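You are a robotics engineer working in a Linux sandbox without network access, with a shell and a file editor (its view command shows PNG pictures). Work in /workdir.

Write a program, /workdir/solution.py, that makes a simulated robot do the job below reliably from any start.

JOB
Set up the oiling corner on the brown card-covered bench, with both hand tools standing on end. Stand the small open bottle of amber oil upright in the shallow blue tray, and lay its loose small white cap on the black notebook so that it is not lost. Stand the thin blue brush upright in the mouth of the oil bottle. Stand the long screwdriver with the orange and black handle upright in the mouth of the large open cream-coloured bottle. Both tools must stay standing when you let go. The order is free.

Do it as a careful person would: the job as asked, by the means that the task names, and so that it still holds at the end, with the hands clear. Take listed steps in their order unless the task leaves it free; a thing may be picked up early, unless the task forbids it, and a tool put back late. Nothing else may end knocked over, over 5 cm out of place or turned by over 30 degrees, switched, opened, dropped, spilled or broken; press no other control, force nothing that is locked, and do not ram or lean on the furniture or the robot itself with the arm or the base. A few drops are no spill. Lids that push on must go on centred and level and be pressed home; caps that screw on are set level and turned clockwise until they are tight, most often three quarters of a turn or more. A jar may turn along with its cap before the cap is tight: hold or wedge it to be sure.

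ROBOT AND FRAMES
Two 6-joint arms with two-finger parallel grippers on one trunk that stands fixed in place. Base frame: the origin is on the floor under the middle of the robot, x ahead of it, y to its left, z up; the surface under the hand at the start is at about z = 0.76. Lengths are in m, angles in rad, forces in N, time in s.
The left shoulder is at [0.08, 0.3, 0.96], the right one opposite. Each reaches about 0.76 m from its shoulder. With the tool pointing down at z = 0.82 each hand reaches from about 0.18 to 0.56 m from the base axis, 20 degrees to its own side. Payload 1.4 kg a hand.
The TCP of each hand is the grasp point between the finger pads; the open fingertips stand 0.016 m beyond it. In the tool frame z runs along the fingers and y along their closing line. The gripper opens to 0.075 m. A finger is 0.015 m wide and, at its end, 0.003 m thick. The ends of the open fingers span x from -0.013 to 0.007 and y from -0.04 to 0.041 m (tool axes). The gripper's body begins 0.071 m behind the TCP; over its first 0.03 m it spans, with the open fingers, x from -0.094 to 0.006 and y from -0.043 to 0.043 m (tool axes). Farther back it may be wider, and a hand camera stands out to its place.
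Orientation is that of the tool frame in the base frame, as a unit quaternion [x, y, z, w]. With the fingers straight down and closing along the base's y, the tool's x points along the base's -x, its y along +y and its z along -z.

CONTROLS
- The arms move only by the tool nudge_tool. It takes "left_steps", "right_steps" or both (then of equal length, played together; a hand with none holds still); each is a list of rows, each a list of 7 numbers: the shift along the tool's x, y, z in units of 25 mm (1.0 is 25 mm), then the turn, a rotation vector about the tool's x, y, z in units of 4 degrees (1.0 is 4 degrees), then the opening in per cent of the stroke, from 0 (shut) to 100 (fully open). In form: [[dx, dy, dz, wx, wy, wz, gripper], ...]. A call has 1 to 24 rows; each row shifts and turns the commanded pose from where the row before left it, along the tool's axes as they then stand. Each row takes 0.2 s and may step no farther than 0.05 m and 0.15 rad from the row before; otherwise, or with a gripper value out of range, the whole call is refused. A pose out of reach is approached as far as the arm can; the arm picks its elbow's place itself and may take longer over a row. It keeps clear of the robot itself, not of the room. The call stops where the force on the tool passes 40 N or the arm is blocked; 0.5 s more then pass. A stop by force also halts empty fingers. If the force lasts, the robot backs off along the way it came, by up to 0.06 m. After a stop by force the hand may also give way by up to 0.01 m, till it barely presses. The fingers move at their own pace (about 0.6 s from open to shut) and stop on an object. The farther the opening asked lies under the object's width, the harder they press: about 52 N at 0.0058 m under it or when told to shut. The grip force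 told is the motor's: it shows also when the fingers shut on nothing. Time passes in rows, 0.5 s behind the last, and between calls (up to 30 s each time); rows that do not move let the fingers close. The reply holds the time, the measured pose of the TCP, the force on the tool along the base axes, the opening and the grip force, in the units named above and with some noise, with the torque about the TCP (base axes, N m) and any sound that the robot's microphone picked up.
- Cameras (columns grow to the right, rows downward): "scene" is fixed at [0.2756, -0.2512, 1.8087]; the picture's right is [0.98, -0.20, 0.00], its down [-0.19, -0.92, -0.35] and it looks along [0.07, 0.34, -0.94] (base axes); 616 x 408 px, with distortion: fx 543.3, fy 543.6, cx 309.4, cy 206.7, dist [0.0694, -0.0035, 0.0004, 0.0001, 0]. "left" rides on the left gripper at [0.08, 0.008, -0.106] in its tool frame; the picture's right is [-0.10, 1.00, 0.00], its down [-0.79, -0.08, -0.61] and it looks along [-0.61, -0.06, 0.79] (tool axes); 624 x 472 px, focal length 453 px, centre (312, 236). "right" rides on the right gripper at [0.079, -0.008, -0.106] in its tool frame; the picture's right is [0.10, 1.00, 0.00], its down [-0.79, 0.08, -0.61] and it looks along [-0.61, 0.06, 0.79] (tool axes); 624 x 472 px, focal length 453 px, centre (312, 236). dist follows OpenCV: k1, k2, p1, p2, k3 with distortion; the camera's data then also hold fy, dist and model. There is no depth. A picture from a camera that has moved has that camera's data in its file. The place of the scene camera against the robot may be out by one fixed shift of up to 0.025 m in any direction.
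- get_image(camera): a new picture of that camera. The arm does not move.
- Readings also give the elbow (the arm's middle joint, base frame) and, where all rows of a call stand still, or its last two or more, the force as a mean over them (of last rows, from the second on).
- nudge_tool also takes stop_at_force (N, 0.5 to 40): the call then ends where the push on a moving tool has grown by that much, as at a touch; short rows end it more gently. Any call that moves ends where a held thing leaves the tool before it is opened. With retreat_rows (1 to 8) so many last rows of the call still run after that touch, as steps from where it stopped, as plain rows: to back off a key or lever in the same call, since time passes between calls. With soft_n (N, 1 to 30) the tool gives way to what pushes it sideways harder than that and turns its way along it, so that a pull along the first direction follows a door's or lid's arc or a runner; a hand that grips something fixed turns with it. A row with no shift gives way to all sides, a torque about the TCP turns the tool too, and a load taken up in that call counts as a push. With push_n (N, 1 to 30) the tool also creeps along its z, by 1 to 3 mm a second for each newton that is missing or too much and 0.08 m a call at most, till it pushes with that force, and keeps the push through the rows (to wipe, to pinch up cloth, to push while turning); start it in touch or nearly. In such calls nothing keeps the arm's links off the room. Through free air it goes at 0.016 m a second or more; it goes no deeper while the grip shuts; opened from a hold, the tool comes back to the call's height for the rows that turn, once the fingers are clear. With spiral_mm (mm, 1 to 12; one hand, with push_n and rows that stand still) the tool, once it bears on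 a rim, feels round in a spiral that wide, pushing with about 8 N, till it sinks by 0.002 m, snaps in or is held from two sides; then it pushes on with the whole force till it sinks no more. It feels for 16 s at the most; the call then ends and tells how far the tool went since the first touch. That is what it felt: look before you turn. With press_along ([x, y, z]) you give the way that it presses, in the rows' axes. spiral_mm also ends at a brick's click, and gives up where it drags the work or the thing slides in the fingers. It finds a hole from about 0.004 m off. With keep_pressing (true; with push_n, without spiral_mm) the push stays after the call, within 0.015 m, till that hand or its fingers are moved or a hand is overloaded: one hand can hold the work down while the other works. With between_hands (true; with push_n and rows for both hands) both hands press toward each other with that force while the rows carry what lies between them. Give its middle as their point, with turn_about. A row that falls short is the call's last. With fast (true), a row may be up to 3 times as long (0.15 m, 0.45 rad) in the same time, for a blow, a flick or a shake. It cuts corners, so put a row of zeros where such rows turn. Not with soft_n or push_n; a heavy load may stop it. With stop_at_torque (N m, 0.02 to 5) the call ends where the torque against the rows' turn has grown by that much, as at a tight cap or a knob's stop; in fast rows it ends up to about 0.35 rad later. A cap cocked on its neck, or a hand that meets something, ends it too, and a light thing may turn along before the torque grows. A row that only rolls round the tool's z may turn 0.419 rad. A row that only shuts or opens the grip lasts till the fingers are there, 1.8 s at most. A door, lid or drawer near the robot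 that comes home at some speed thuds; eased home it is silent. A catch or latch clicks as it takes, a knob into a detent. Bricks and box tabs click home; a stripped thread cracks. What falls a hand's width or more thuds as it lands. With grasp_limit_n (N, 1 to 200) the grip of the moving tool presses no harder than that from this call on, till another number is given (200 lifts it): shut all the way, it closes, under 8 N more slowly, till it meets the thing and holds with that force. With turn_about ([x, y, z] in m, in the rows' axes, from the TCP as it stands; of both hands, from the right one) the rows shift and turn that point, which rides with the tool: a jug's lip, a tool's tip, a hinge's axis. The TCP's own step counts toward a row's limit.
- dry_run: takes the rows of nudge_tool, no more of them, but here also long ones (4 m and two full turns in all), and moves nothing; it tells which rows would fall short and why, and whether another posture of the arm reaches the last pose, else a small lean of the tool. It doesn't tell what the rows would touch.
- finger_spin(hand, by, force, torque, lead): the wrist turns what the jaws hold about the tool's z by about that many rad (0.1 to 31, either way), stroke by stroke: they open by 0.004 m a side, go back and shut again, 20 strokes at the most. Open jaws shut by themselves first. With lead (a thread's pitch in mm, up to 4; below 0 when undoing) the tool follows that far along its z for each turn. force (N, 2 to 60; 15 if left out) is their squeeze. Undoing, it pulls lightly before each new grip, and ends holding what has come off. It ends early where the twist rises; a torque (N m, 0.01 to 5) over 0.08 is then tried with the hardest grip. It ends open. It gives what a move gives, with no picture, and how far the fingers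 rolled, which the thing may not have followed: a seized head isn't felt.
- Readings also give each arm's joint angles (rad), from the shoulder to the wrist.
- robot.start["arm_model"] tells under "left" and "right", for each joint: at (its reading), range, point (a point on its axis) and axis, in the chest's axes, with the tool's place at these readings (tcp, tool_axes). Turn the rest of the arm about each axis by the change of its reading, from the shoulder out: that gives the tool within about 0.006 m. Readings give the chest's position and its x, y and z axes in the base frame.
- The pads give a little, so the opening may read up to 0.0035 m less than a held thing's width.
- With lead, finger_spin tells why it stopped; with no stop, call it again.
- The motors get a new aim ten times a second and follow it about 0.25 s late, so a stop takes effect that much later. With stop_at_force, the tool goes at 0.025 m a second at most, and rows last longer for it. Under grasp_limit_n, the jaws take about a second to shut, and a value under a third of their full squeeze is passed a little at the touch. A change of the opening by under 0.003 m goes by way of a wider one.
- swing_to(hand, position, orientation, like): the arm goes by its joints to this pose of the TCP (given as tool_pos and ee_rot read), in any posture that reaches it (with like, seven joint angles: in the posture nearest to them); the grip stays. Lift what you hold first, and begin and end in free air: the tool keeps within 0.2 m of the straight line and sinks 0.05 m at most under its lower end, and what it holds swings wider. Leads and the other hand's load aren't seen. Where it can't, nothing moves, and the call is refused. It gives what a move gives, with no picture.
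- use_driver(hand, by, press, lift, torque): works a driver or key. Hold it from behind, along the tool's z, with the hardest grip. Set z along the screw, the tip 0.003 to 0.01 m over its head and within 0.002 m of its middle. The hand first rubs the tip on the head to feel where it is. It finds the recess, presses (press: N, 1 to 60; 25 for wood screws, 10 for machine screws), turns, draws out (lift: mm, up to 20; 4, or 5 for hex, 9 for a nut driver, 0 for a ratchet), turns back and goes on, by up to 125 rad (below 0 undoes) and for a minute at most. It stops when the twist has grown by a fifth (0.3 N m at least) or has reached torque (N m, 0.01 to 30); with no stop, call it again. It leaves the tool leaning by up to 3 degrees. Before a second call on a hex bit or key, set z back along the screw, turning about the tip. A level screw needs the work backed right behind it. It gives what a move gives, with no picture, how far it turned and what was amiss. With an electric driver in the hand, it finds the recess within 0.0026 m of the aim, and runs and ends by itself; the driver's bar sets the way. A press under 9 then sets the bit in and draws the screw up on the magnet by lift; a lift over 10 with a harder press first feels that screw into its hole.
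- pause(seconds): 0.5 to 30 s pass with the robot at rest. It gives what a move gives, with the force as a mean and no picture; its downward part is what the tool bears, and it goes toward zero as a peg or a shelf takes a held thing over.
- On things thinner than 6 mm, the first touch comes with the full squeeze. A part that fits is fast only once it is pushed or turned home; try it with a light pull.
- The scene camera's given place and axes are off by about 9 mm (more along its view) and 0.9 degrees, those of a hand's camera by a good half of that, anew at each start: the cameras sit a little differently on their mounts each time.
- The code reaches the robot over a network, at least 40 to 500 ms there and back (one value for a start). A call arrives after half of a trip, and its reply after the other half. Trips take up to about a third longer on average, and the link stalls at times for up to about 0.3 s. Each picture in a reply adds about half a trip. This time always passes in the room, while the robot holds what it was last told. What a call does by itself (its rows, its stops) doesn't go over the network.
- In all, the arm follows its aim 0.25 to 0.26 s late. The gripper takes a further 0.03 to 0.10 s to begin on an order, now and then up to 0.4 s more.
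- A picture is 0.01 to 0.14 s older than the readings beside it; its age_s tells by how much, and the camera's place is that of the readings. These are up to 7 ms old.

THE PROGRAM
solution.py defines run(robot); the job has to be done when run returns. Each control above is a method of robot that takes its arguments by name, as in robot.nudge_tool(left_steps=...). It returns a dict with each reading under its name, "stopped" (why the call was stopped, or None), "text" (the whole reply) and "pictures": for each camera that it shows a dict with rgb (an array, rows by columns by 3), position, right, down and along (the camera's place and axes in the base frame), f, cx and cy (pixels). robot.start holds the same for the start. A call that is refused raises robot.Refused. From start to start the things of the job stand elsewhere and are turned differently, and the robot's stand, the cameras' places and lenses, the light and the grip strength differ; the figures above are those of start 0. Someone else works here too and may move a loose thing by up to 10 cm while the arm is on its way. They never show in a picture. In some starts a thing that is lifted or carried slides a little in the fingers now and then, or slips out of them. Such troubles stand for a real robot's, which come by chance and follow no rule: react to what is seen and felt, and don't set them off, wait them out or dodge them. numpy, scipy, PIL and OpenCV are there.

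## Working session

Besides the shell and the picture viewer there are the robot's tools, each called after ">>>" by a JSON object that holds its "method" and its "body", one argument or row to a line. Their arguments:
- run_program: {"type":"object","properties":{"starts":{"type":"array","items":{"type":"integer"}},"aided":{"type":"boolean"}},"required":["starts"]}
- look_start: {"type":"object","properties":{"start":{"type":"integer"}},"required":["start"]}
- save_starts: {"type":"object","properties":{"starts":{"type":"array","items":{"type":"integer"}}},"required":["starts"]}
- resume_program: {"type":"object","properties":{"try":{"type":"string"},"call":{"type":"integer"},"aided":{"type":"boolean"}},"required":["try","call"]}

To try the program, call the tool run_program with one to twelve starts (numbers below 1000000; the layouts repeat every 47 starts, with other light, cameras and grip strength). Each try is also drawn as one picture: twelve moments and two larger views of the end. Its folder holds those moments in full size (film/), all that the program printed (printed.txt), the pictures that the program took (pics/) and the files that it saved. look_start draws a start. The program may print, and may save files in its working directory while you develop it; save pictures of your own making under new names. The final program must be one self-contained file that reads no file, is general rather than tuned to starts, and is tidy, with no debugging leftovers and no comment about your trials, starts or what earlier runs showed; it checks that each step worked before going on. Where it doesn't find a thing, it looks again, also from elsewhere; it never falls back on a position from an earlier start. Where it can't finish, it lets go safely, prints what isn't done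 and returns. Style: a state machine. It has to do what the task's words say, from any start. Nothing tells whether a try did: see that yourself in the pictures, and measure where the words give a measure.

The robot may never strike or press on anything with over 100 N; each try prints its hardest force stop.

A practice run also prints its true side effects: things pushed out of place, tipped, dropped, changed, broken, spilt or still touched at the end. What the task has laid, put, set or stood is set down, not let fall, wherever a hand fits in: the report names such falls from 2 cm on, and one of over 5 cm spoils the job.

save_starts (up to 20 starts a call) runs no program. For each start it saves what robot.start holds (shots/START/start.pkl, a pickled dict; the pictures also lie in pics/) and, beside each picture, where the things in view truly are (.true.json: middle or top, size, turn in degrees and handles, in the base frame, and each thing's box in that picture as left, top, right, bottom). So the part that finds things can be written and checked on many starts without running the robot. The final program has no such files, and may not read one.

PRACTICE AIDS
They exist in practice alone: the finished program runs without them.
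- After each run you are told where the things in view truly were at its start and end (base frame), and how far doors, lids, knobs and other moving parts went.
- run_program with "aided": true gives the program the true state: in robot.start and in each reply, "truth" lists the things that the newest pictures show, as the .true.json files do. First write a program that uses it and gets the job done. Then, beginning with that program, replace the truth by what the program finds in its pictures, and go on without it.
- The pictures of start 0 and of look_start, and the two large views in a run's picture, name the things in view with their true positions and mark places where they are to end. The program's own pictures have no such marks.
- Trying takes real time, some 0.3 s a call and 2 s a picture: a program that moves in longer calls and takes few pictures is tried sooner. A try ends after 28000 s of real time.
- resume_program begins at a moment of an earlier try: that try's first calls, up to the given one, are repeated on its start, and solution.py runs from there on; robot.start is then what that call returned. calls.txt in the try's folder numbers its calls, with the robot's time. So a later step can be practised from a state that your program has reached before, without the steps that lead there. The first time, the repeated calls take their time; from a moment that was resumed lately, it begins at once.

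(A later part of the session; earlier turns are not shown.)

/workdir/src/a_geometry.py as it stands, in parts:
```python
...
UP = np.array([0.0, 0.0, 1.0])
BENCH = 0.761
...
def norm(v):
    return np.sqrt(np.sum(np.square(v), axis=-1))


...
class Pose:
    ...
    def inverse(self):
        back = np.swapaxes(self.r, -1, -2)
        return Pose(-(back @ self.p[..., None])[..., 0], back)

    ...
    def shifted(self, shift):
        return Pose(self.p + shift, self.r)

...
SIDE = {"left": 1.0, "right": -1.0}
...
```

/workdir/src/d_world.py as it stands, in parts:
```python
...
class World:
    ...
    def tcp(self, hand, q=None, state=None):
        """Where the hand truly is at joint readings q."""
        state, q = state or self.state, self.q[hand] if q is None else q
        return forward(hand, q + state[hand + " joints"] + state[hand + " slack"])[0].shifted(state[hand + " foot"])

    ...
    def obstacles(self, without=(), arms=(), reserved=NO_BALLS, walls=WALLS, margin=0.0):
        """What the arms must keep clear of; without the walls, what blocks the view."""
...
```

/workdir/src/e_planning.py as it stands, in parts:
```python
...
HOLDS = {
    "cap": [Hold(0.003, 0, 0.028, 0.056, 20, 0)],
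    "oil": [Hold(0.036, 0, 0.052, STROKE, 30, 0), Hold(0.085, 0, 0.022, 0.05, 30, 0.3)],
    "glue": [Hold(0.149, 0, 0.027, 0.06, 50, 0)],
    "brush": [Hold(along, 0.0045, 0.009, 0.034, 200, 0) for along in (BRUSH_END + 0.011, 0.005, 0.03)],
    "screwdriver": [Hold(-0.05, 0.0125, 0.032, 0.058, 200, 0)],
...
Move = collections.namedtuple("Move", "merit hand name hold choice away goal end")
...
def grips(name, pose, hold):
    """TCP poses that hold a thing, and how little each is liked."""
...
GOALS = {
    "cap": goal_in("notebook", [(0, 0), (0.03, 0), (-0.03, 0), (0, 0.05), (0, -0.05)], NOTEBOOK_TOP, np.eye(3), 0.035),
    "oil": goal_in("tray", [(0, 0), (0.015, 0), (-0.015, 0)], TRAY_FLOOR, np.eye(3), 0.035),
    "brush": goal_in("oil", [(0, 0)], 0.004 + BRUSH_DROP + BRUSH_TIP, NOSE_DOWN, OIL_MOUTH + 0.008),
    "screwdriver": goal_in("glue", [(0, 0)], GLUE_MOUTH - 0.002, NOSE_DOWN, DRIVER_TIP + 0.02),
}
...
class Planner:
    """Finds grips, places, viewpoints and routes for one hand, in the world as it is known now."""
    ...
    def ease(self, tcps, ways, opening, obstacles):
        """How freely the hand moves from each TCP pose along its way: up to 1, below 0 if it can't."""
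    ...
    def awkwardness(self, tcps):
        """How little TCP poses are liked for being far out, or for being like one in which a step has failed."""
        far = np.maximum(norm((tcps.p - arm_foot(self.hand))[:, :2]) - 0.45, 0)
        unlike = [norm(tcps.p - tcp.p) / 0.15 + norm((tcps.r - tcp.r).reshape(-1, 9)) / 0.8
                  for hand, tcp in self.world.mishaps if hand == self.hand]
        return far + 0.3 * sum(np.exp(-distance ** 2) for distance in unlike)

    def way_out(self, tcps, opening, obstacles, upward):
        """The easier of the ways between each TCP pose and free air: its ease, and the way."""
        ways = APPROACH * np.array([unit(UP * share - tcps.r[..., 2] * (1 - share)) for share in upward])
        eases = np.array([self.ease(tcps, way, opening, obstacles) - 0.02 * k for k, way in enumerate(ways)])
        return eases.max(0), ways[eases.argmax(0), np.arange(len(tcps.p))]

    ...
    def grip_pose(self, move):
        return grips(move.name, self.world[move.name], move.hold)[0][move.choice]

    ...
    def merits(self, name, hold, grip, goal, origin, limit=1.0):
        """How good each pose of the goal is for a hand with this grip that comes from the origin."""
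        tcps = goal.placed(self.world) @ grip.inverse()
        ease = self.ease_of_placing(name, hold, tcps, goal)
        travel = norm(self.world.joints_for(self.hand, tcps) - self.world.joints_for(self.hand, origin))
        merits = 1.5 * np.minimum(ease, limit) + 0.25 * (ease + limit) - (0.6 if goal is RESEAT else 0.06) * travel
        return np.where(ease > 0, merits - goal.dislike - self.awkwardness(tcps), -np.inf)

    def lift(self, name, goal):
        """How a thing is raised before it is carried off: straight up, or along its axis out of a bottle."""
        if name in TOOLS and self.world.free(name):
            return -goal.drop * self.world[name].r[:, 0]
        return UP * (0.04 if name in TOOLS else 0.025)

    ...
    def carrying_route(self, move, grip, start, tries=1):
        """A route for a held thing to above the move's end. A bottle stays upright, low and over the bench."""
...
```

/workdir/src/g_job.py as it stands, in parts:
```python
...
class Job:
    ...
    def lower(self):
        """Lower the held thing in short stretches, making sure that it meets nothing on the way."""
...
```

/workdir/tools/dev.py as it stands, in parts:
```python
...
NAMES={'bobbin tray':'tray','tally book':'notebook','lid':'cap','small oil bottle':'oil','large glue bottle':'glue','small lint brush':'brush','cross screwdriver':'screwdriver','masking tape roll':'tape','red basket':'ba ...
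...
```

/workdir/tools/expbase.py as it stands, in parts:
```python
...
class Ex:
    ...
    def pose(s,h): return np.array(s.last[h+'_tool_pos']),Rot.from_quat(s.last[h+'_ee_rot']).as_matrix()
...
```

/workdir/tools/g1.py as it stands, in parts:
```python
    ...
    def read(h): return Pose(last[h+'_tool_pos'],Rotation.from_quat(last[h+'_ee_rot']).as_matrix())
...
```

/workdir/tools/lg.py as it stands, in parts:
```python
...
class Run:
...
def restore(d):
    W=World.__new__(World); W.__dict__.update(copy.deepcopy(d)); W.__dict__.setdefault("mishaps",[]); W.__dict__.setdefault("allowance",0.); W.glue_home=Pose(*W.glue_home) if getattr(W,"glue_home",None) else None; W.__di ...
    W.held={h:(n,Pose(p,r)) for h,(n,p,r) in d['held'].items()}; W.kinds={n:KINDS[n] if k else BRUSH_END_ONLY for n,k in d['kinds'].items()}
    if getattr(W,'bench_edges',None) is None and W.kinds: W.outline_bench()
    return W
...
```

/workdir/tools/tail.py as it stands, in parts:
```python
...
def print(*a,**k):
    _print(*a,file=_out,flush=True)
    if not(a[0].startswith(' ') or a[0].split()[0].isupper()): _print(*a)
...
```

>>> {"method": "run_program", "body": {
  "starts": [1061,2026,2030,2035,2040,2049,2044,2051],
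  "aided": true
}}

```text
start 1061: the program ran to its end; ended at 798 s after 436 calls; force stops 0; side effects: none; picture: runs/030_start1061/film.png
truly, at the start (base frame, m): small oil bottle middle [0.704, -0.207, 0.809], turned -5.0 degrees; bobbin tray middle [0.52, -0.04, 0.769], turned 90.0 degrees; small lint brush middle [0.449, -0.181, 0.764], turned 1.0 degrees; cross screwdriver middle [0.347, -0.166, 0.775], turned 82.0 degrees; large glue bottle middle [0.609, -0.246, 0.846], turned -114.0 degrees; lid middle [0.42, 0.01, 0.768], turned 90.0 degrees; tally book middle [0.359, 0.181, 0.768], turned -166.0 degrees; masking tape roll middle [0.482, -0.25, 0.782], turned 90.0 degrees; strap snippet middle [0.428, -0.062, 0.762], its own corners [[0.436, -0.071, 0.762], [0.433, -0.052, 0.762], [0.419, -0.054, 0.762], [0.422, -0.073, 0.762]], 100% lying open; shoe upper middle [0.628, 0.161, 0.829], its own corners [[0.636, 0.243, 0.813], [0.572, 0.222, 0.814], [0.617, 0.062, 0.813], [0.694, 0.087, 0.811]], 100% lying open; shoe upper middle [0.627, 0.161, 0.826], its own corners [[0.636, 0.243, 0.811], [0.572, 0.222, 0.81], [0.617, 0.062, 0.81], [0.693, 0.087, 0.809]], 100% lying open; shoe upper middle [0.627, 0.161, 0.824], its own corners [[0.636, 0.243, 0.807], [0.572, 0.222, 0.808], [0.617, 0.062, 0.807], [0.693, 0.087, 0.807]], 100% lying open; shoe upper middle [0.627, 0.161, 0.821], its own corners [[0.636, 0.243, 0.805], [0.572, 0.222, 0.805], [0.617, 0.062, 0.804], [0.693, 0.087, 0.804]], 100% lying open; shoe upper middle [0.628, 0.161, 0.818], its own corners [[0.636, 0.243, 0.802], [0.572, 0.222, 0.802], [0.618, 0.062, 0.802], [0.693, 0.087, 0.802]], 100% lying open; shoe upper middle [0.628, 0.161, 0.816], its own corners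 [[0.636, 0.243, 0.8], [0.573, 0.222, 0.8], [0.618, 0.062, 0.8], [0.693, 0.087, 0.8]], 100% lying open; red basket middle [0.677, 0.146, 0.814], turned 108.0 degrees
truly, at the end (base frame, m): small oil bottle middle [0.519, -0.042, 0.814], turned -6.0 degrees; bobbin tray middle [0.52, -0.04, 0.769], turned 90.0 degrees; small lint brush middle [0.522, -0.042, 0.825], turned -108.0 degrees; cross screwdriver middle [0.572, -0.267, 0.928], turned 150.0 degrees; large glue bottle middle [0.575, -0.269, 0.846], turned -113.0 degrees; lid middle [0.361, 0.177, 0.781], turned 120.0 degrees; tally book middle [0.359, 0.181, 0.768], turned -166.0 degrees; masking tape roll middle [0.482, -0.25, 0.782], turned 90.0 degrees
end t798 calls 436 cpu 90

start 2026: the program ran to its end; ended at 537 s after 231 calls; force stops 0; side effects: none; picture: runs/030_start2026/film.png
truly, at the start (base frame, m): small oil bottle middle [0.605, -0.231, 0.809], turned 91.0 degrees; bobbin tray middle [0.47, -0.09, 0.769], turned 90.0 degrees; small lint brush middle [0.354, -0.207, 0.764], turned -83.0 degrees; cross screwdriver middle [0.297, -0.104, 0.777], turned -81.0 degrees; large glue bottle middle [0.508, -0.224, 0.846], turned 98.0 degrees; lid middle [0.37, -0.04, 0.768], turned 90.0 degrees; tally book middle [0.325, 0.148, 0.768], turned 167.0 degrees; masking tape roll middle [0.432, -0.3, 0.782], turned 90.0 degrees; strap snippet middle [0.378, -0.112, 0.762], its own corners [[0.386, -0.121, 0.762], [0.383, -0.102, 0.762], [0.369, -0.104, 0.762], [0.372, -0.123, 0.762]], 100% lying open; shoe upper middle [0.578, 0.111, 0.829], its own corners [[0.586, 0.193, 0.813], [0.522, 0.172, 0.814], [0.567, 0.012, 0.813], [0.644, 0.037, 0.811]], 100%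 lying open; shoe upper middle [0.577, 0.111, 0.826], its own corners [[0.586, 0.193, 0.811], [0.522, 0.172, 0.81], [0.567, 0.012, 0.81], [0.643, 0.037, 0.809]], 100% lying open; shoe upper middle [0.577, 0.111, 0.824], its own corners [[0.586, 0.193, 0.807], [0.522, 0.172, 0.808], [0.567, 0.012, 0.807], [0.643, 0.037, 0.807]], 100% lying open; shoe upper middle [0.577, 0.111, 0.821], its own corners [[0.586, 0.193, 0.805], [0.522, 0.172, 0.805], [0.567, 0.012, 0.804], [0.643, 0.037, 0.804]], 100% lying open; shoe upper middle [0.578, 0.111, 0.818], its own corners [[0.586, 0.193, 0.802], [0.522, 0.172, 0.802], [0.568, 0.012, 0.802], [0.643, 0.037, 0.802]], 100% lying open; shoe upper middle [0.578, 0.111, 0.816], its own corners [[0.586, 0.193, 0.8], [0.523, 0.172, 0.8], [0.568, 0.012, 0.8], [0.643, 0.037, 0.8]], 100% lying open; small tape roll middle [0.675, -0.317, 0.766], turned 90.0 degrees
truly, at the end (base frame, m): small oil bottle middle [0.471, -0.093, 0.814], turned 122.0 degrees; bobbin tray middle [0.47, -0.09, 0.769], turned 90.0 degrees; small lint brush middle [0.472, -0.094, 0.825], turned 179.0 degrees; cross screwdriver middle [0.506, -0.223, 0.93], turned 76.0 degrees; large glue bottle middle [0.508, -0.224, 0.846], turned 98.0 degrees; lid middle [0.324, 0.151, 0.781], turned 100.0 degrees; tally book middle [0.325, 0.148, 0.768], turned 167.0 degrees; masking tape roll middle [0.432, -0.3, 0.782], turned 90.0 degrees
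reach: the oil bottle is not where it was
end t536 calls 231 cpu 55

start 2030: the program ran to its end; ended at 468 s after 278 calls; force stops 0; side effects: none; picture: runs/030_start2030/film.png
truly, at the start (base frame, m): small oil bottle middle [0.697, -0.148, 0.809], turned -19.0 degrees; bobbin tray middle [0.52, 0.01, 0.769], turned 90.0 degrees; small lint brush middle [0.455, -0.12, 0.764], turned 15.0 degrees; cross screwdriver middle [0.335, -0.068, 0.775], turned 75.0 degrees; large glue bottle middle [0.6, -0.181, 0.846], turned 106.0 degrees; lid middle [0.42, 0.06, 0.768], turned 90.0 degrees; tally book middle [0.361, 0.204, 0.768], turned 3.0 degrees; masking tape roll middle [0.482, -0.2, 0.782], turned 90.0 degrees; shoe upper middle [0.628, 0.211, 0.829], its own corners [[0.636, 0.293, 0.813], [0.572, 0.272, 0.814], [0.617, 0.112, 0.813], [0.694, 0.137, 0.811]], 100% lying open; shoe upper middle [0.627, 0.211, 0.826], its own corners [[0.636, 0.293, 0.811], [0.572, 0.272, 0.81], [0.617, 0.112, 0.81], [0.693, 0.137, 0.809]], 100% lying open; shoe upper middle [0.627, 0.211, 0.824], its own corners [[0.636, 0.293, 0.807], [0.572, 0.272, 0.808], [0.617, 0.112, 0.807], [0.693, 0.137, 0.807]], 100% lying open; shoe upper middle [0.627, 0.211, 0.821], its own corners [[0.636, 0.293, 0.805], [0.572, 0.272, 0.805], [0.617, 0.112, 0.804], [0.693, 0.137, 0.804]], 100% lying open; shoe upper middle [0.628, 0.211, 0.818], its own corners [[0.636, 0.293, 0.802], [0.572, 0.272, 0.802], [0.618, 0.112, 0.802], [0.693, 0.137, 0.802]], 100% lying open; shoe upper middle [0.628, 0.211, 0.816], its own corners [[0.636, 0.293, 0.8], [0.573, 0.272, 0.8], [0.618, 0.112, 0.8], [0.693, 0.137, 0.8]], 100% lying open; red basket middle [0.677, 0.196,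 0.814], turned 108.0 degrees; strap snippet middle [0.428, -0.012, 0.762], its own corners [[0.436, -0.021, 0.762], [0.433, -0.002, 0.762], [0.419, -0.004, 0.762], [0.422, -0.023, 0.762]], 100% lying open
truly, at the end (base frame, m): small oil bottle middle [0.521, 0.011, 0.814], turned -13.0 degrees; bobbin tray middle [0.52, 0.01, 0.769], turned 90.0 degrees; small lint brush middle [0.522, 0.012, 0.825], turned -180.0 degrees; cross screwdriver middle [0.568, -0.159, 0.93], turned 112.0 degrees; large glue bottle middle [0.569, -0.16, 0.846], turned 122.0 degrees; lid middle [0.358, 0.204, 0.781], turned 93.0 degrees; tally book middle [0.361, 0.204, 0.768], turned 3.0 degrees
end t468 calls 278 cpu 68

start 2035: the program ran to its end; ended at 577 s after 315 calls; force stops 0; side effects: none; picture: runs/030_start2035/film.png
truly, at the start (base frame, m): small oil bottle middle [0.646, -0.192, 0.809], turned 90.0 degrees; bobbin tray middle [0.47, -0.04, 0.769], turned 90.0 degrees; small lint brush middle [0.38, -0.096, 0.766], turned -61.0 degrees; cross screwdriver middle [0.3, -0.07, 0.777], turned 90.0 degrees; large glue bottle middle [0.552, -0.209, 0.846], turned -70.0 degrees; lid middle [0.37, 0.01, 0.768], turned 90.0 degrees; tally book middle [0.329, 0.295, 0.768], turned 177.0 degrees; masking tape roll middle [0.432, -0.25, 0.782], turned 90.0 degrees; shoe upper middle [0.578, 0.161, 0.829], its own corners [[0.586, 0.243, 0.813], [0.522, 0.222, 0.814], [0.567, 0.062, 0.813], [0.644, 0.087, 0.811]], 100% lying open; shoe upper middle [0.577, 0.161, 0.826], its own corners [[0.586, 0.243, 0.811], [0.522, 0.222, 0.81], [0.567, 0.062, 0.81], [0.643, 0.087, 0.809]], 100% lying open; shoe upper middle [0.577, 0.161, 0.824],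 its own corners [[0.586, 0.243, 0.807], [0.522, 0.222, 0.808], [0.567, 0.062, 0.807], [0.643, 0.087, 0.807]], 100% lying open; shoe upper middle [0.577, 0.161, 0.821], its own corners [[0.586, 0.243, 0.805], [0.522, 0.222, 0.805], [0.567, 0.062, 0.804], [0.643, 0.087, 0.804]], 100% lying open; shoe upper middle [0.578, 0.161, 0.818], its own corners [[0.586, 0.243, 0.802], [0.522, 0.222, 0.802], [0.568, 0.062, 0.802], [0.643, 0.087, 0.802]], 100% lying open; shoe upper middle [0.578, 0.161, 0.816], its own corners [[0.586, 0.243, 0.8], [0.523, 0.222, 0.8], [0.568, 0.062, 0.8], [0.643, 0.087, 0.8]], 100% lying open; strap snippet middle [0.378, -0.062, 0.762], its own corners [[0.386, -0.071, 0.762], [0.383, -0.052, 0.762], [0.369, -0.054, 0.762], [0.372, -0.073, 0.762]], 100% lying open; red basket middle [0.627, 0.146, 0.814], turned 108.0 degrees
truly, at the end (base frame, m): small oil bottle middle [0.472, -0.038, 0.814], turned 87.0 degrees; bobbin tray middle [0.47, -0.04, 0.769], turned 90.0 degrees; small lint brush middle [0.474, -0.037, 0.825], turned 180.0 degrees; cross screwdriver middle [0.515, -0.203, 0.93], turned 52.0 degrees; large glue bottle middle [0.515, -0.206, 0.846], turned -67.0 degrees; lid middle [0.328, 0.293, 0.781], turned 128.0 degrees; tally book middle [0.329, 0.295, 0.768], turned 177.0 degrees; masking tape roll middle [0.432, -0.25, 0.782], turned 90.0 degrees
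end t576 calls 315 cpu 80

start 2040: the program ran to its end; ended at 674 s after 318 calls; force stops 0; side effects: oil bottle tipped; spilled 44 ml or g; oil bottle was dropped, not set down; something was spilt; picture: runs/030_start2040/film.png
truly, at the start (base frame, m): small oil bottle middle [0.546, -0.244, 0.809], turned -155.0 degrees; bobbin tray middle [0.42, -0.09, 0.769], turned 90.0 degrees; small lint brush middle [0.305, -0.129, 0.766], turned 73.0 degrees; cross screwdriver middle [0.243, -0.147, 0.775], turned 86.0 degrees; large glue bottle middle [0.458, -0.224, 0.846], turned 98.0 degrees; lid middle [0.32, -0.04, 0.768], turned 90.0 degrees; tally book middle [0.3, 0.12, 0.768], turned 180.0 degrees; masking tape roll middle [0.382, -0.3, 0.782], turned 90.0 degrees; strap snippet middle [0.328, -0.112, 0.762], its own corners [[0.336, -0.121, 0.762], [0.333, -0.102, 0.762], [0.319, -0.104, 0.762], [0.322, -0.123, 0.762]], 100% lying open; shoe upper middle [0.528, 0.111, 0.829], its own corners [[0.536, 0.193, 0.813], [0.472, 0.172, 0.814], [0.517, 0.012, 0.813], [0.594, 0.037, 0.811]], 100% lying open; shoe upper middle [0.527, 0.111, 0.826], its own corners [[0.536, 0.193, 0.811], [0.472, 0.172, 0.81], [0.517, 0.012, 0.81], [0.593, 0.037, 0.809]], 100% lying open; shoe upper middle [0.527, 0.111, 0.824], its own corners [[0.536, 0.193, 0.807], [0.472, 0.172, 0.808], [0.517, 0.012, 0.807], [0.593, 0.037, 0.807]], 100% lying open; shoe upper middle [0.527, 0.111, 0.821], its own corners [[0.536, 0.193, 0.805], [0.472, 0.172, 0.805], [0.517, 0.012, 0.804], [0.593, 0.037, 0.804]], 100% lying open; shoe upper middle [0.528, 0.111, 0.818], its own corners [[0.536, 0.193, 0.802], [0.472, 0.172, 0.802], [0.518, 0.012, 0.802], [0.593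, 0.037, 0.802]], 100% lying open; shoe upper middle [0.528, 0.111, 0.816], its own corners [[0.536, 0.193, 0.8], [0.473, 0.172, 0.8], [0.518, 0.012, 0.8], [0.593, 0.037, 0.8]], 100% lying open; red basket middle [0.577, 0.096, 0.814], turned 108.0 degrees
truly, at the end (base frame, m): small oil bottle middle [0.482, -0.243, 0.786], turned 145.0 degrees; bobbin tray middle [0.42, -0.09, 0.769], turned 90.0 degrees; small lint brush middle [0.305, -0.129, 0.766], turned 73.0 degrees; cross screwdriver middle [0.408, -0.21, 0.93], turned 90.0 degrees; large glue bottle middle [0.41, -0.213, 0.846], turned 86.0 degrees; lid middle [0.3, 0.117, 0.781], turned 99.0 degrees; tally book middle [0.3, 0.12, 0.768], turned -180.0 degrees; masking tape roll middle [0.382, -0.3, 0.782], turned 90.0 degrees; lid middle [0.662, -0.373, 0.945], turned 90.0 degrees
carry: the right arm stopped: stopped in row 7 (right hand): the held thing left the tool; the commanded pose is now the measured one
reach: the oil bottle is not where it was
grasp: the fingers don't hold the oil bottle
reach: things have moved about the oil bottle
reach: the oil bottle seems to have been moved
reach: things have moved about the oil bottle
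Not done: standing the oil bottle in the tray
Not done: standing the brush in the oil bottle
end t671 calls 318 cpu 102

start 2049: the program ran to its end; ended at 464 s after 247 calls; force stops 0; side effects: none; picture: runs/030_start2049/film.png
truly, at the start (base frame, m): small oil bottle middle [0.615, -0.225, 0.809], turned 84.0 degrees; bobbin tray middle [0.47, 0.01, 0.769], turned 90.0 degrees; small lint brush middle [0.353, -0.022, 0.766], turned -67.0 degrees; cross screwdriver middle [0.287, -0.019, 0.777], turned -87.0 degrees; large glue bottle middle [0.53, -0.188, 0.846], turned -91.0 degrees; lid middle [0.37, 0.06, 0.768], turned 90.0 degrees; tally book middle [0.35, 0.22, 0.768], turned 180.0 degrees; masking tape roll middle [0.432, -0.2, 0.782], turned 90.0 degrees; shoe upper middle [0.578, 0.211, 0.829], its own corners [[0.586, 0.293, 0.813], [0.522, 0.272, 0.814], [0.567, 0.112, 0.813], [0.644, 0.137, 0.811]], 100% lying open; shoe upper middle [0.577, 0.211, 0.826], its own corners [[0.586, 0.293, 0.811], [0.522, 0.272, 0.81], [0.567, 0.112, 0.81], [0.643, 0.137, 0.809]], 100% lying open; shoe upper middle [0.577, 0.211, 0.824], its own corners [[0.586, 0.293, 0.807], [0.522, 0.272, 0.808], [0.567, 0.112, 0.807], [0.643, 0.137, 0.807]], 100% lying open; shoe upper middle [0.577, 0.211, 0.821], its own corners [[0.586, 0.293, 0.805], [0.522, 0.272, 0.805], [0.567, 0.112, 0.804], [0.643, 0.137, 0.804]], 100% lying open; shoe upper middle [0.578, 0.211, 0.818], its own corners [[0.586, 0.293, 0.802], [0.522, 0.272, 0.802], [0.568, 0.112, 0.802], [0.643, 0.137, 0.802]], 100% lying open; shoe upper middle [0.578, 0.211, 0.816], its own corners [[0.586, 0.293, 0.8], [0.523, 0.272, 0.8], [0.568, 0.112, 0.8], [0.643, 0.137, 0.8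]], 100% lying open; red basket middle [0.627, 0.196, 0.814], turned 108.0 degrees; black insole board pack middle [0.627, 0.196, 0.782], turned 108.0 degrees
truly, at the end (base frame, m): small oil bottle middle [0.473, 0.01, 0.814], turned 104.0 degrees; bobbin tray middle [0.47, 0.01, 0.769], turned 90.0 degrees; small lint brush middle [0.473, 0.014, 0.825], turned 124.0 degrees; cross screwdriver middle [0.527, -0.187, 0.928], turned 155.0 degrees; large glue bottle middle [0.53, -0.188, 0.846], turned -92.0 degrees; lid middle [0.35, 0.22, 0.781], turned 118.0 degrees; tally book middle [0.35, 0.22, 0.768], turned 180.0 degrees
align: the screwdriver does not come to rest over its goal
end t464 calls 247 cpu 61

start 2044: the program ran to its end; ended at 647 s after 295 calls; force stops 0; side effects: none; picture: runs/030_start2044/film.png
truly, at the start (base frame, m): small oil bottle middle [0.559, -0.294, 0.809], turned -35.0 degrees; bobbin tray middle [0.47, -0.04, 0.769], turned 90.0 degrees; small lint brush middle [0.41, -0.055, 0.766], turned 86.0 degrees; cross screwdriver middle [0.286, -0.095, 0.776], turned 107.0 degrees; large glue bottle middle [0.468, -0.159, 0.846], turned 180.0 degrees; lid middle [0.37, 0.01, 0.768], turned 90.0 degrees; tally book middle [0.332, 0.189, 0.768], turned -5.0 degrees; shoe upper middle [0.578, 0.161, 0.829], its own corners [[0.586, 0.243, 0.813], [0.522, 0.222, 0.814], [0.567, 0.062, 0.813], [0.644, 0.087, 0.811]], 100% lying open; shoe upper middle [0.577, 0.161, 0.826], its own corners [[0.586, 0.243, 0.811], [0.522, 0.222, 0.81], [0.567, 0.062, 0.81], [0.643, 0.087, 0.809]], 100% lying open; shoe upper middle [0.577, 0.161, 0.824], its own corners [[0.586, 0.243, 0.807], [0.522, 0.222,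 0.808], [0.567, 0.062, 0.807], [0.643, 0.087, 0.807]], 100% lying open; shoe upper middle [0.577, 0.161, 0.821], its own corners [[0.586, 0.243, 0.805], [0.522, 0.222, 0.805], [0.567, 0.062, 0.804], [0.643, 0.087, 0.804]], 100% lying open; shoe upper middle [0.578, 0.161, 0.818], its own corners [[0.586, 0.243, 0.802], [0.522, 0.222, 0.802], [0.568, 0.062, 0.802], [0.643, 0.087, 0.802]], 100% lying open; shoe upper middle [0.578, 0.161, 0.816], its own corners [[0.586, 0.243, 0.8], [0.523, 0.222, 0.8], [0.568, 0.062, 0.8], [0.643, 0.087, 0.8]], 100% lying open; red basket middle [0.627, 0.146, 0.814], turned 108.0 degrees; black insole board pack middle [0.627, 0.146, 0.782], turned 108.0 degrees; shoe upper middle [0.681, 0.148, 0.813], its own corners [[0.633, 0.209, 0.837], [0.692, 0.232, 0.818], [0.746, 0.075, 0.813], [0.672, 0.049, 0.825]], 100% lying open
truly, at the end (base frame, m): small oil bottle middle [0.471, -0.043, 0.814], turned -4.0 degrees; bobbin tray middle [0.47, -0.04, 0.769], turned 90.0 degrees; small lint brush middle [0.473, -0.043, 0.825], turned -180.0 degrees; cross screwdriver middle [0.491, -0.177, 0.93], turned 136.0 degrees; large glue bottle middle [0.491, -0.179, 0.846], turned 179.0 degrees; lid middle [0.332, 0.187, 0.781], turned 105.0 degrees; tally book middle [0.332, 0.189, 0.768], turned -5.0 degrees; masking tape roll middle [0.432, -0.25, 0.782], turned 90.0 degrees
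end t647 calls 295 cpu 96

start 2051: the program ran to its end; ended at 604 s after 285 calls; force stops 0; side effects: none; picture: runs/030_start2051/film.png
truly, at the start (base frame, m): small oil bottle middle [0.596, -0.245, 0.809], turned 175.0 degrees; bobbin tray middle [0.47, -0.04, 0.769], turned 90.0 degrees; small lint brush middle [0.406, -0.042, 0.766], turned 89.0 degrees; cross screwdriver middle [0.318, -0.139, 0.775], turned -82.0 degrees; large glue bottle middle [0.508, -0.174, 0.846], turned 98.0 degrees; lid middle [0.37, 0.01, 0.768], turned 90.0 degrees; tally book middle [0.308, 0.175, 0.768], turned 79.0 degrees; masking tape roll middle [0.432, -0.25, 0.782], turned 90.0 degrees; shoe upper middle [0.578, 0.161, 0.829], its own corners [[0.586, 0.243, 0.813], [0.522, 0.222, 0.814], [0.567, 0.062, 0.813], [0.644, 0.087, 0.811]], 100% lying open; shoe upper middle [0.577, 0.161, 0.826], its own corners [[0.586, 0.243, 0.811], [0.522, 0.222, 0.81], [0.567, 0.062, 0.81], [0.643, 0.087, 0.809]], 100% lying open; shoe upper middle [0.577, 0.161, 0.824], its own corners [[0.586, 0.243, 0.807], [0.522, 0.222, 0.808], [0.567, 0.062, 0.807], [0.643, 0.087, 0.807]], 100% lying open; shoe upper middle [0.577, 0.161, 0.821], its own corners [[0.586, 0.243, 0.805], [0.522, 0.222, 0.805], [0.567, 0.062, 0.804], [0.643, 0.087, 0.804]], 100% lying open; shoe upper middle [0.578, 0.161, 0.818], its own corners [[0.586, 0.243, 0.802], [0.522, 0.222, 0.802], [0.568, 0.062, 0.802], [0.643, 0.087, 0.802]], 100% lying open; shoe upper middle [0.578, 0.161, 0.816], its own corners [[0.586, 0.243, 0.8], [0.523, 0.222, 0.8], [0.568, 0.062, 0.8], [0.643, 0.087, 0.8]], 100% lying open; strap snippet middle [0.378, -0.062, 0.762], its own corners [[0.386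, -0.071, 0.762], [0.383, -0.052, 0.762], [0.369, -0.054, 0.762], [0.372, -0.073, 0.762]], 100% lying open; red basket middle [0.627, 0.146, 0.814], turned 108.0 degrees
truly, at the end (base frame, m): small oil bottle middle [0.472, -0.039, 0.814], turned -154.0 degrees; bobbin tray middle [0.47, -0.04, 0.769], turned 90.0 degrees; small lint brush middle [0.472, -0.038, 0.825], turned -81.0 degrees; cross screwdriver middle [0.513, -0.174, 0.928], turned -10.0 degrees; large glue bottle middle [0.509, -0.174, 0.846], turned 98.0 degrees; lid middle [0.307, 0.175, 0.781], turned 98.0 degrees; tally book middle [0.308, 0.175, 0.768], turned 79.0 degrees; masking tape roll middle [0.432, -0.25, 0.782], turned 90.0 degrees
carry: the right hand's load has slipped
rescue: the right arm stopped: stopped in row 1 (right hand): the held thing left the tool; the commanded pose is now the measured one
end t603 calls 285 cpu 73
```

```bash
cd /workdir && grep -v "settle" runs/030_start2040/dev.txt | cut -c1-130 | awk '/^PLAN oil/{f=1} f' | head -48; cd tools; export OMP_NUM_THREADS=1; cat > t_path.py <<'EOF'
exec(open('/workdir/tools/lg.py').read())
R=Run(sys.argv[1]); a,b=int(sys.argv[2]),int(sys.argv[3]); prev={}
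for e in R.log:
    if a<=e[1]<=b:
        if e[0]=='reply':
            h='left' if 'left_steps' in e[2] else 'right'; r=e[3]; print('c',e[1],h[0],len(e[2][h+'_steps']),'tcp',np.array(r[h+'_tool_pos']),'w',r[h+'_width'],'g',r[h+'_gripper_force'],'F',r[h+'_ft_force'],'STOP' if r['stopped'] else '',[l for l in r['text'].split('\n') if 'sound' in l.lower()])
        if e[0]=='look':
            for t in e[7] or []:
                n=NAMES.get(t['name'])
                if n in('oil','glue') and prev.get(n)!=t['centre']: print('   c',e[1],n,t['centre'],t['size']); prev[n]=t['centre']
EOF
```

```text
PLAN oil c61 t141 cpu26  
REACH oil c61 t141 cpu29 right glue m1.26 w27 tilt10 
   L21 c64 s tra+0.96/1.0 not+0.98/1.0 glu+0.83/0.5 cap+0.99/1.0 scr+0.84/1.0 bru+0.83/1.0
   L22 c65 r tra+0.89/0.4 not+0.98/0.6 glu+0.94/0.8 cap+0.72/1.0 scr+0.80/0.9 bru+0.97/0.8
   L23 c67 r not+0.89/0.6 glu+0.89/0.9 cap+0.72/1.0 scr+0.74/0.7 bru+1.00/0.7
GRASP oil c69 t161 cpu31  
   L24 c72 r tra-0.00/0.7 not+0.80/0.4 scr+0.77/0.7 bru+0.93/1.0
CARRY oil c72 t164 cpu32 width 0.0262 
   L25 c74 r tra-0.02/0.9 not+0.74/0.4 cap-0.42/0.2 scr+0.82/0.8 bru+0.94/1.0
ALIGN oil c74 t170 cpu35 width 0.0262 
   L26 c75 s tra+0.96/1.0 not+0.98/1.0 cap+0.99/1.0 scr+0.84/1.0 bru+0.86/1.0
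LOWER oil c77 t174 cpu36  
LET_GO oil c83 t181 cpu36 width 0.0262 
CHOOSE oil c85 t185 cpu36  
   L27 c87 s tra+0.95/1.0 not+0.99/1.0 glu+0.98/1.0 oil+0.75/1.0 cap+0.99/1.0 scr+0.85/1.0 bru+0.83/1.0
FIND oil c87 t190 cpu36  
PLAN oil c87 t190 cpu36  
REACH oil c87 t190 cpu38 right oil m1.58 w22 tilt40 
   L28 c90 s tra+0.96/1.0 not+0.99/1.0 glu+0.89/1.0 oil+0.78/0.6 cap+0.99/1.0 scr+0.84/1.0 bru+0.82/1.0
   L29 c91 r oil+0.73/0.7
   L30 c93 r oil+0.64/0.7
GRASP oil c95 t204 cpu39  
   L31 c99 r 
CARRY oil c99 t209 cpu39 width 0.0211 
      TEXT ["right joints allow a turn about the tool's z of: [2.269, -1.92]", 'stopped in row 7 (right hand): the held thing left
carry: the right arm stopped: stopped in row 7 (right hand): the held thing left the tool; the commanded pose is now the measured 
RECOVER oil c101 t216 cpu41  
RESCUE oil c101 t216 cpu41  
SET_DOWN oil c102 t218 cpu41  
RECOVER oil c102 t218 cpu41  
CHOOSE oil c104 t221 cpu41  
   L32 c106 s tra+0.96/1.0 not+0.98/1.0 glu+0.89/1.0 cap+0.99/1.0 scr+0.85/1.0 bru+0.82/1.0
FIND oil c106 t225 cpu42  
   L33 c107 s tra+0.96/1.0 not+0.99/1.0 glu!0.90/1.0 cap+0.99/1.0 scr+0.85/1.0 bru+0.82/1.0
   L34 c110 r tra+0.98/0.9
   L35 c112 r not+0.61/0.2 glu+0.81/0.5 oil!0.48/0.0 cap+0.74/0.8 bru+0.75/0.3
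PLAN oil c112 t239 cpu44  
REACH oil c113 t244 cpu46 right oil m1.67 w22 tilt20 
   L36 c116 s tra+0.96/1.0 not+0.99/1.0 glu+0.89/0.7 cap+0.99/1.0 scr+0.84/1.0 bru+0.84/1.0
   L37 c117 r glu+0.87/0.6
reach: the oil bottle is not where it was
RECOVER oil c117 t251 cpu47  
CHOOSE oil c117 t251 cpu47  
   L38 c119 s tra+0.96/1.0 not+0.98/1.0 glu+0.89/1.0 oil-0.27/0.7 cap+0.99/1.0 scr+0.85/1.0 bru+0.82/1.0
FIND oil c119 t256 cpu47  
   L39 c122 r oil+0.49/1.0 bru+0.96/0.5
PLAN oil c122 t263 cpu48  
REACH oil c123 t268 cpu50 right oil m1.65 w22 tilt10 
```

View /workdir/runs/030_start2040/film.png

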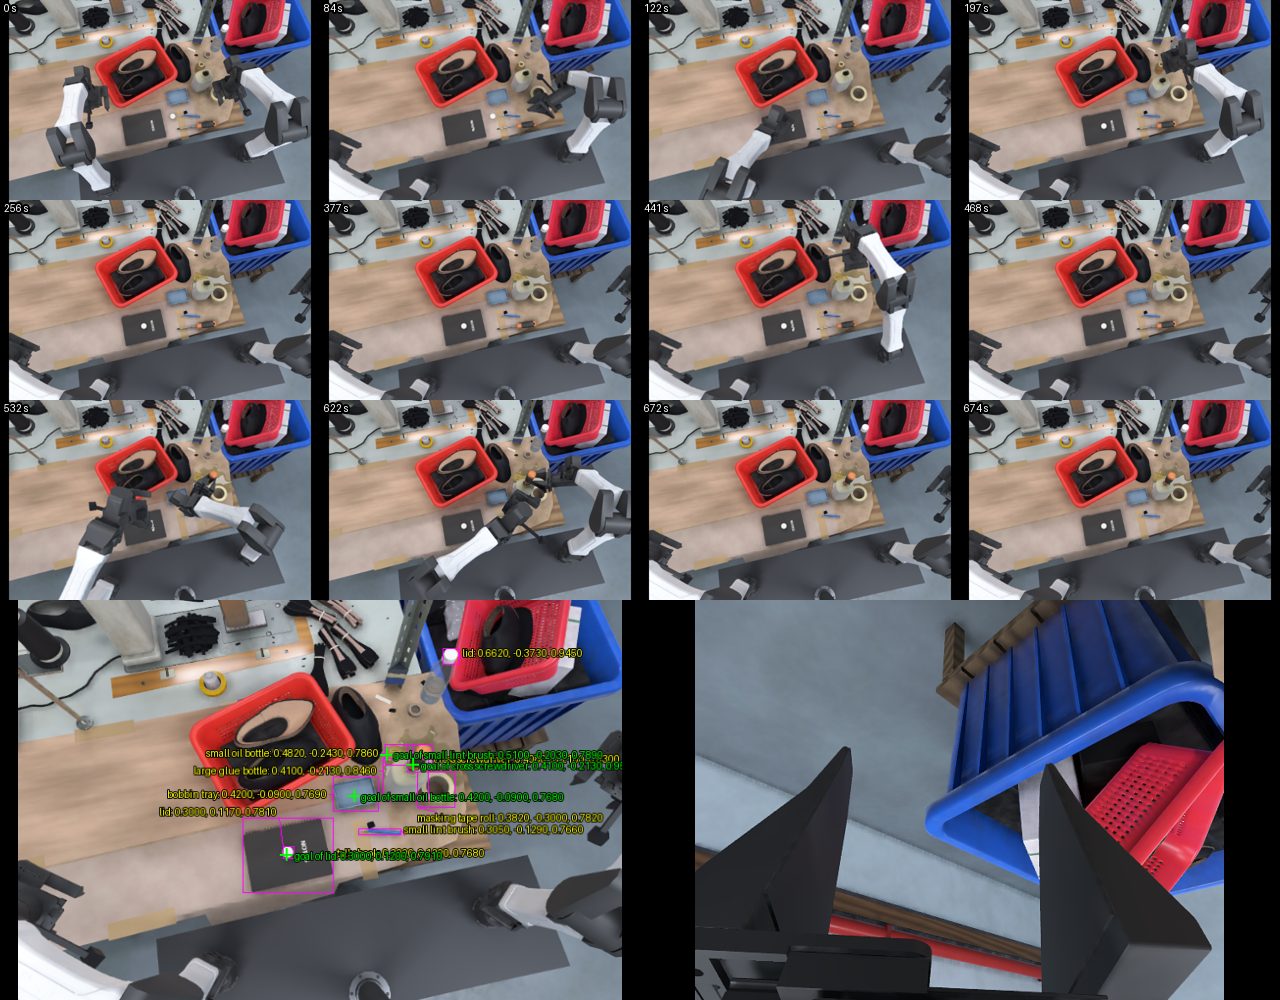

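```bash
cd /workdir/tools; export OMP_NUM_THREADS=1 OPENBLAS_NUM_THREADS=1; python t_path.py 030_start2040 85 113 | cut -c1-190; cat t_slip.py | cut -c1-250; cat t_high.py | cut -c1-250
```

```text
c 85 r 8 tcp [ 0.43  -0.216  1.002] w 0.0602 g 0.1 F [-5.3, -0.8, -2.9]  []
c 86 r 24 tcp [ 0.24  -0.519  1.039] w 0.0602 g 0.1 F [3.0, -2.9, 2.4]  []
   c 87 oil [0.546, -0.244, 0.809] [0.052, 0.052, 0.098]
   c 87 glue [0.428, -0.2, 0.846] [0.088, 0.07, 0.172]
c 88 r 1 tcp [ 0.24  -0.518  1.039] w 0.0502 g 0.0 F [-0.4, 1.7, -2.4]  []
c 89 r 13 tcp [ 0.502 -0.256  0.918] w 0.0502 g 0.1 F [-2.0, 0.0, 0.9]  []
c 92 r 4 tcp [ 0.522 -0.248  0.892] w 0.0502 g 0.1 F [-6.0, -1.1, 0.7]  []
c 94 r 3 tcp [ 0.533 -0.244  0.88 ] w 0.0502 g 0.0 F [-5.5, -0.9, 0.1]  []
c 95 r 4 tcp [ 0.54  -0.244  0.873] w 0.0502 g 0.0 F [-3.8, -1.2, 1.0]  []
c 96 r 4 tcp [ 0.541 -0.244  0.873] w 0.0211 g 30.7 F [-2.3, -0.9, 0.2]  []
c 97 r 4 tcp [ 0.535 -0.245  0.888] w 0.0211 g 30.2 F [0.5, 0.4, -4.0]  []
c 98 r 1 tcp [ 0.542 -0.245  0.899] w 0.0211 g 30.6 F [-0.8, 0.7, -3.5]  []
   c 99 oil [0.547, -0.246, 0.833] [0.052, 0.052, 0.098]
c 100 r 8 tcp [ 0.514 -0.192  0.981] w 0.0211 g 31.0 F [0.8, -0.4, -2.3]  []
c 101 r 8 tcp [ 0.478 -0.113  1.009] w 0.0 g 21.1 F [-3.1, -2.1, -2.6] STOP []
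c 102 r 4 tcp [ 0.478 -0.114  1.01 ] w 0.0 g 20.7 F [-1.7, -0.3, -1.7]  []
c 103 r 1 tcp [ 0.478 -0.114  1.01 ] w 0.0506 g 0.0 F [-1.7, -0.2, -2.7]  []
c 104 r 7 tcp [ 0.462 -0.126  1.063] w 0.0506 g 0.1 F [0.8, 0.4, -2.4]  []
c 105 r 16 tcp [ 0.238 -0.517  1.039] w 0.0506 g 0.1 F [-0.5, -0.3, -1.9]  []
   c 106 oil [0.482, -0.243, 0.786] [0.052, 0.052, 0.098]
   c 106 glue [0.41, -0.214, 0.846] [0.088, 0.07, 0.172]
c 108 r 1 tcp [ 0.237 -0.516  1.039] w 0.0746 g 0.0 F [1.5, -2.2, 0.4]  []
c 109 r 20 tcp [ 0.359 -0.067  0.843] w 0.0746 g 0.0 F [0.8, -0.9, 0.6]  []
c 111 r 16 tcp [ 0.478 -0.286  0.95 ] w 0.0746 g 0.0 F [-5.7, 1.1, -0.1]  []
c 113 r 20 tcp [ 0.238 -0.519  1.04 ] w 0.0746 g 0.0 F [1.7, -1.8, 0.0]  []
exec(open('/workdir/tools/lg.py').read())
tot=collections.Counter()
for d in sorted(x.split('/')[-1] for a in sys.argv[1:] for x in glob.glob('/workdir/runs/'+a+('' if 'start' in a else '*')) if glob.glob(x+'/log.pkl')):
    R=Run(d); prev={}; st=None
    for e in R.log:
        if e[0]=='state': st=e
        if e[0]!='reply': continue
        h='left' if 'left_steps' in e[2] else 'right'; rows=e[2][h+'_steps']; a=e[3]
        if rows[-1][6]>0: prev.pop(h,None); continue
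        w,f,z=a[h+'_width'],a[h+'_gripper_force'],a[h+'_tool_pos'][2]
        if h not in prev: prev[h]=(w,f,z,a['time'],st[3]); tot[st[3]]+=1; continue
        w0,f0,z0,t0,n=prev[h]
        if abs(w-w0)>.002 or f<.6*f0 or a['stopped']:
            print(d[:3],d[9:],'c%d'%e[1],st[2],n,'rows',len(rows),'w %.1f->%.1f f %.0f->%.0f dz %.0f t+%.1f'%(w0*1e3,w*1e3,f0,f,(z-z0)*1e3,a['time']-t0),(a['stopped'] or '')[:18],[l[:60] for l in a['text'].split('\n') if 'sound' in l.lower() or 'hear
            prev[h]=(w,max(f,f0),z0,t0,n)
print(tot)
exec(open('/workdir/tools/lg.py').read())
# how high the oil bottle's bottom is carried
for d in sorted(x.split('/')[-1] for a in sys.argv[1:] for x in glob.glob('/workdir/runs/'+a+('' if 'start' in a else '*')) if glob.glob(x+'/log.pkl')):
    R=Run(d); st=None; cur=None
    for e in R.log:
        if e[0]=='state':
            if cur: 
                print(d[:3],d[9:],cur['h'],'w%.0f'%(cur['w']*1e3),'from',cur['p'].round(3),'max rise %.0f mm'%(cur['top']*1e3),'len %.0f'%(cur['len']*1e3),'tilt %.0f'%cur['tilt']); cur=None
            W=restore(e[4])
            if e[2]=='carry' and any(n=='oil' for n,_ in W.held.values()):
                h=W.holder('oil'); cur=dict(h=h,w=W.width[h],p=W['oil'].p,top=0,len=0,q=W.q[h],z0=W['oil'].p[2]-BENCH,tilt=np.degrees(np.arccos(-W.tcp(h).r[2,2])),pose=forward(h,W.q[h])[0],z=forward(h,W.q[h])[0].p[2])
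        if e[0]=='reply' and cur and cur['h']+'_steps' in e[2]:
            for row in e[2][cur['h']+'_steps']:
                cur['pose']=cur['pose']@Pose(np.array(row[:3])*.025,Rotation.from_rotvec(np.array(row[3:6])*np.radians(4)).as_matrix())
                cur['top']=max(cur['top'],cur['pose'].p[2]-cur['z']+cur['z0']); cur['len']+=norm(np.array(row[:3]))*.025
```

```bash
cd /workdir/tools; export OMP_NUM_THREADS=1 OPENBLAS_NUM_THREADS=1
cat > t_low2.py <<'EOF'
exec(open('/workdir/tools/lg.py').read())
def oil_worlds(pat):
    seen=set()
    for d in sorted(glob.glob('/workdir/runs/'+pat),reverse=True):
        s=int(d.split('start')[1])%47
        if s in seen or not glob.glob(d+'/log.pkl'): continue
        R=Run(d.split('/')[-1]); k=[i for i,e in enumerate(R.S) if e[2]=='carry' and any(v[0]=='oil' for v in e[4]['held'].values())]
        if not k: continue
        W=restore([e for e in R.S[:k[0]] if e[2]=='plan'][-1][4]); W.glue_home=W.glue_home or W['glue']; seen.add(s); yield s,W
def heights(W,m,tries=2):
    P=Planner(W,m.hand); pose=W['oil']; grip=P.grip_pose(m).inverse()@pose
    q=P.carrying_route(m,grip,pose.shifted(P.lift('oil',m.goal)),tries)
    if q is None: return None
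    p=(W.tcp(m.hand,q)@grip).p; d=norm(np.diff(p,axis=0)); return (p[:,2].max()-BENCH)*1e3,((p[1:,2]-BENCH)*d).sum()/d.sum()*1e3,d.sum()*1e3
def desc(W,m):
    z=Planner(W,m.hand).grip_pose(m).r[:,2]; return '%s%d m%.1f t%d a%d'%(m.hand[0],m.hold.width*1e3,m.merit,np.degrees(np.arccos(-z[2])),np.degrees(np.arctan2(z[1],z[0])))
if __name__=='__main__':
  for i,(s,W) in enumerate(sorted(oil_worlds('0[23]*'),key=lambda x:x[0])):
    if i%4!=int(sys.argv[1]): continue
    t0=time.time(); ms=[]
    for h in SIDE:
        P=Planner(W,h); pose=W['oil']
        for hold in HOLDS['oil']:
            tcps,dis=grips('oil',pose,hold); dis=dis+P.awkwardness(tcps); ease,aw=P.way_out(tcps,hold.opening,P.obstacles(),(0,.5,1)); ease=np.minimum(ease,P.ease(tcps,UP*.025,hold.width,P.obstacles(['oil'])))
            for k in np.flatnonzero(ease>.4):
                me=P.merits('oil',hold,tcps[k].inverse()@pose,GOALS['oil'],tcps[k],ease[k])-dis[k]
                if me.max()>.6: ms.append(Move(me.max(),h,'oil',hold,k,aw[k],GOALS['oil'],me.argmax()))
    ms.sort(key=lambda m:-m.merit); pick=ms[:1]+ms[1::max(1,len(ms)//22)]; res=[(heights(W,m),m) for m in pick]; ok=[r for r in res if r[0]]
    if not ok: print(s,'none'); continue
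    b=min(ok,key=lambda r:r[0][1])
    print('%2d n%3d first %s %s | best %s %s'%(s,len(ms),desc(W,ok[0][1]),np.round(ok[0][0]),desc(W,b[1]),np.round(b[0])),'%.0fs'%(time.time()-t0),flush=True)
EOF
(timeout 560 python t_low2.py 0 > /tmp/p0.txt 2>&1 & timeout 560 python t_low2.py 1 > /tmp/p1.txt 2>&1; wait); sort -n /tmp/p0.txt /tmp/p1.txt
```

```text
 0 n 13 first r22 m1.5 t50 a52 [141. 100. 456.] | best r22 m0.7 t29 a67 [ 85.  66. 508.] 18s
 1 n  7 first r22 m1.2 t70 a59 [130. 101. 419.] | best r22 m1.0 t50 a52 [136.  95. 404.] 11s
 5 n  1 first r22 m1.1 t29 a-30 [193. 123. 588.] | best r22 m1.1 t29 a-30 [193. 123. 588.] 3s
 6 n 43 first r52 m1.8 t40 a0 [129.  94. 345.] | best r22 m0.7 t29 a59 [ 89.  70. 575.] 47s
9 none
10 n  6 first r22 m1.2 t50 a59 [127.  95. 359.] | best r22 m1.0 t40 a59 [102.  84. 338.] 6s
15 n 47 first r52 m1.7 t59 a29 [ 81.  64. 435.] | best r22 m1.5 t50 a52 [ 82.  62. 437.] 26s
16 n  7 first r22 m1.1 t59 a59 [116.  87. 354.] | best r22 m0.6 t50 a45 [101.  83. 364.] 8s
20 n 57 first r52 m1.7 t40 a0 [ 89.  70. 462.] | best r52 m1.7 t59 a15 [ 82.  64. 453.] 32s
21 n 17 first r22 m1.4 t40 a-37 [100.  79. 312.] | best r22 m0.7 t80 a-37 [102.  76. 317.] 18s
24 n  6 first r22 m1.0 t70 a59 [142. 101. 396.] | best r22 m0.7 t40 a52 [ 84.  69. 514.] 11s
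25 n 11 first r22 m1.3 t50 a-14 [112.  86. 352.] | best r22 m1.1 t70 a-14 [111.  78. 335.] 12s
28 n  1 first r22 m0.9 t59 a59 [107.  81. 372.] | best r22 m0.9 t59 a59 [107.  81. 372.] 1s
29 n 14 first r22 m1.4 t40 a-7 [116.  82. 350.] | best r22 m1.4 t40 a-7 [116.  82. 350.] 15s
32 n 57 first r52 m1.8 t40 a0 [ 80.  66. 378.] | best r52 m1.3 t50 a29 [ 82.  64. 355.] 32s
33 n 13 first r22 m1.3 t50 a-7 [105.  76. 347.] | best r22 m1.2 t59 a-22 [104.  74. 347.] 14s
36 n  9 first r22 m1.4 t50 a52 [110.  85. 335.] | best r22 m1.1 t59 a59 [109.  81. 445.] 10s
37 n  6 first r22 m1.4 t50 a-37 [117.  85. 350.] | best r22 m0.6 t50 a45 [117.  82. 335.] 7s
```

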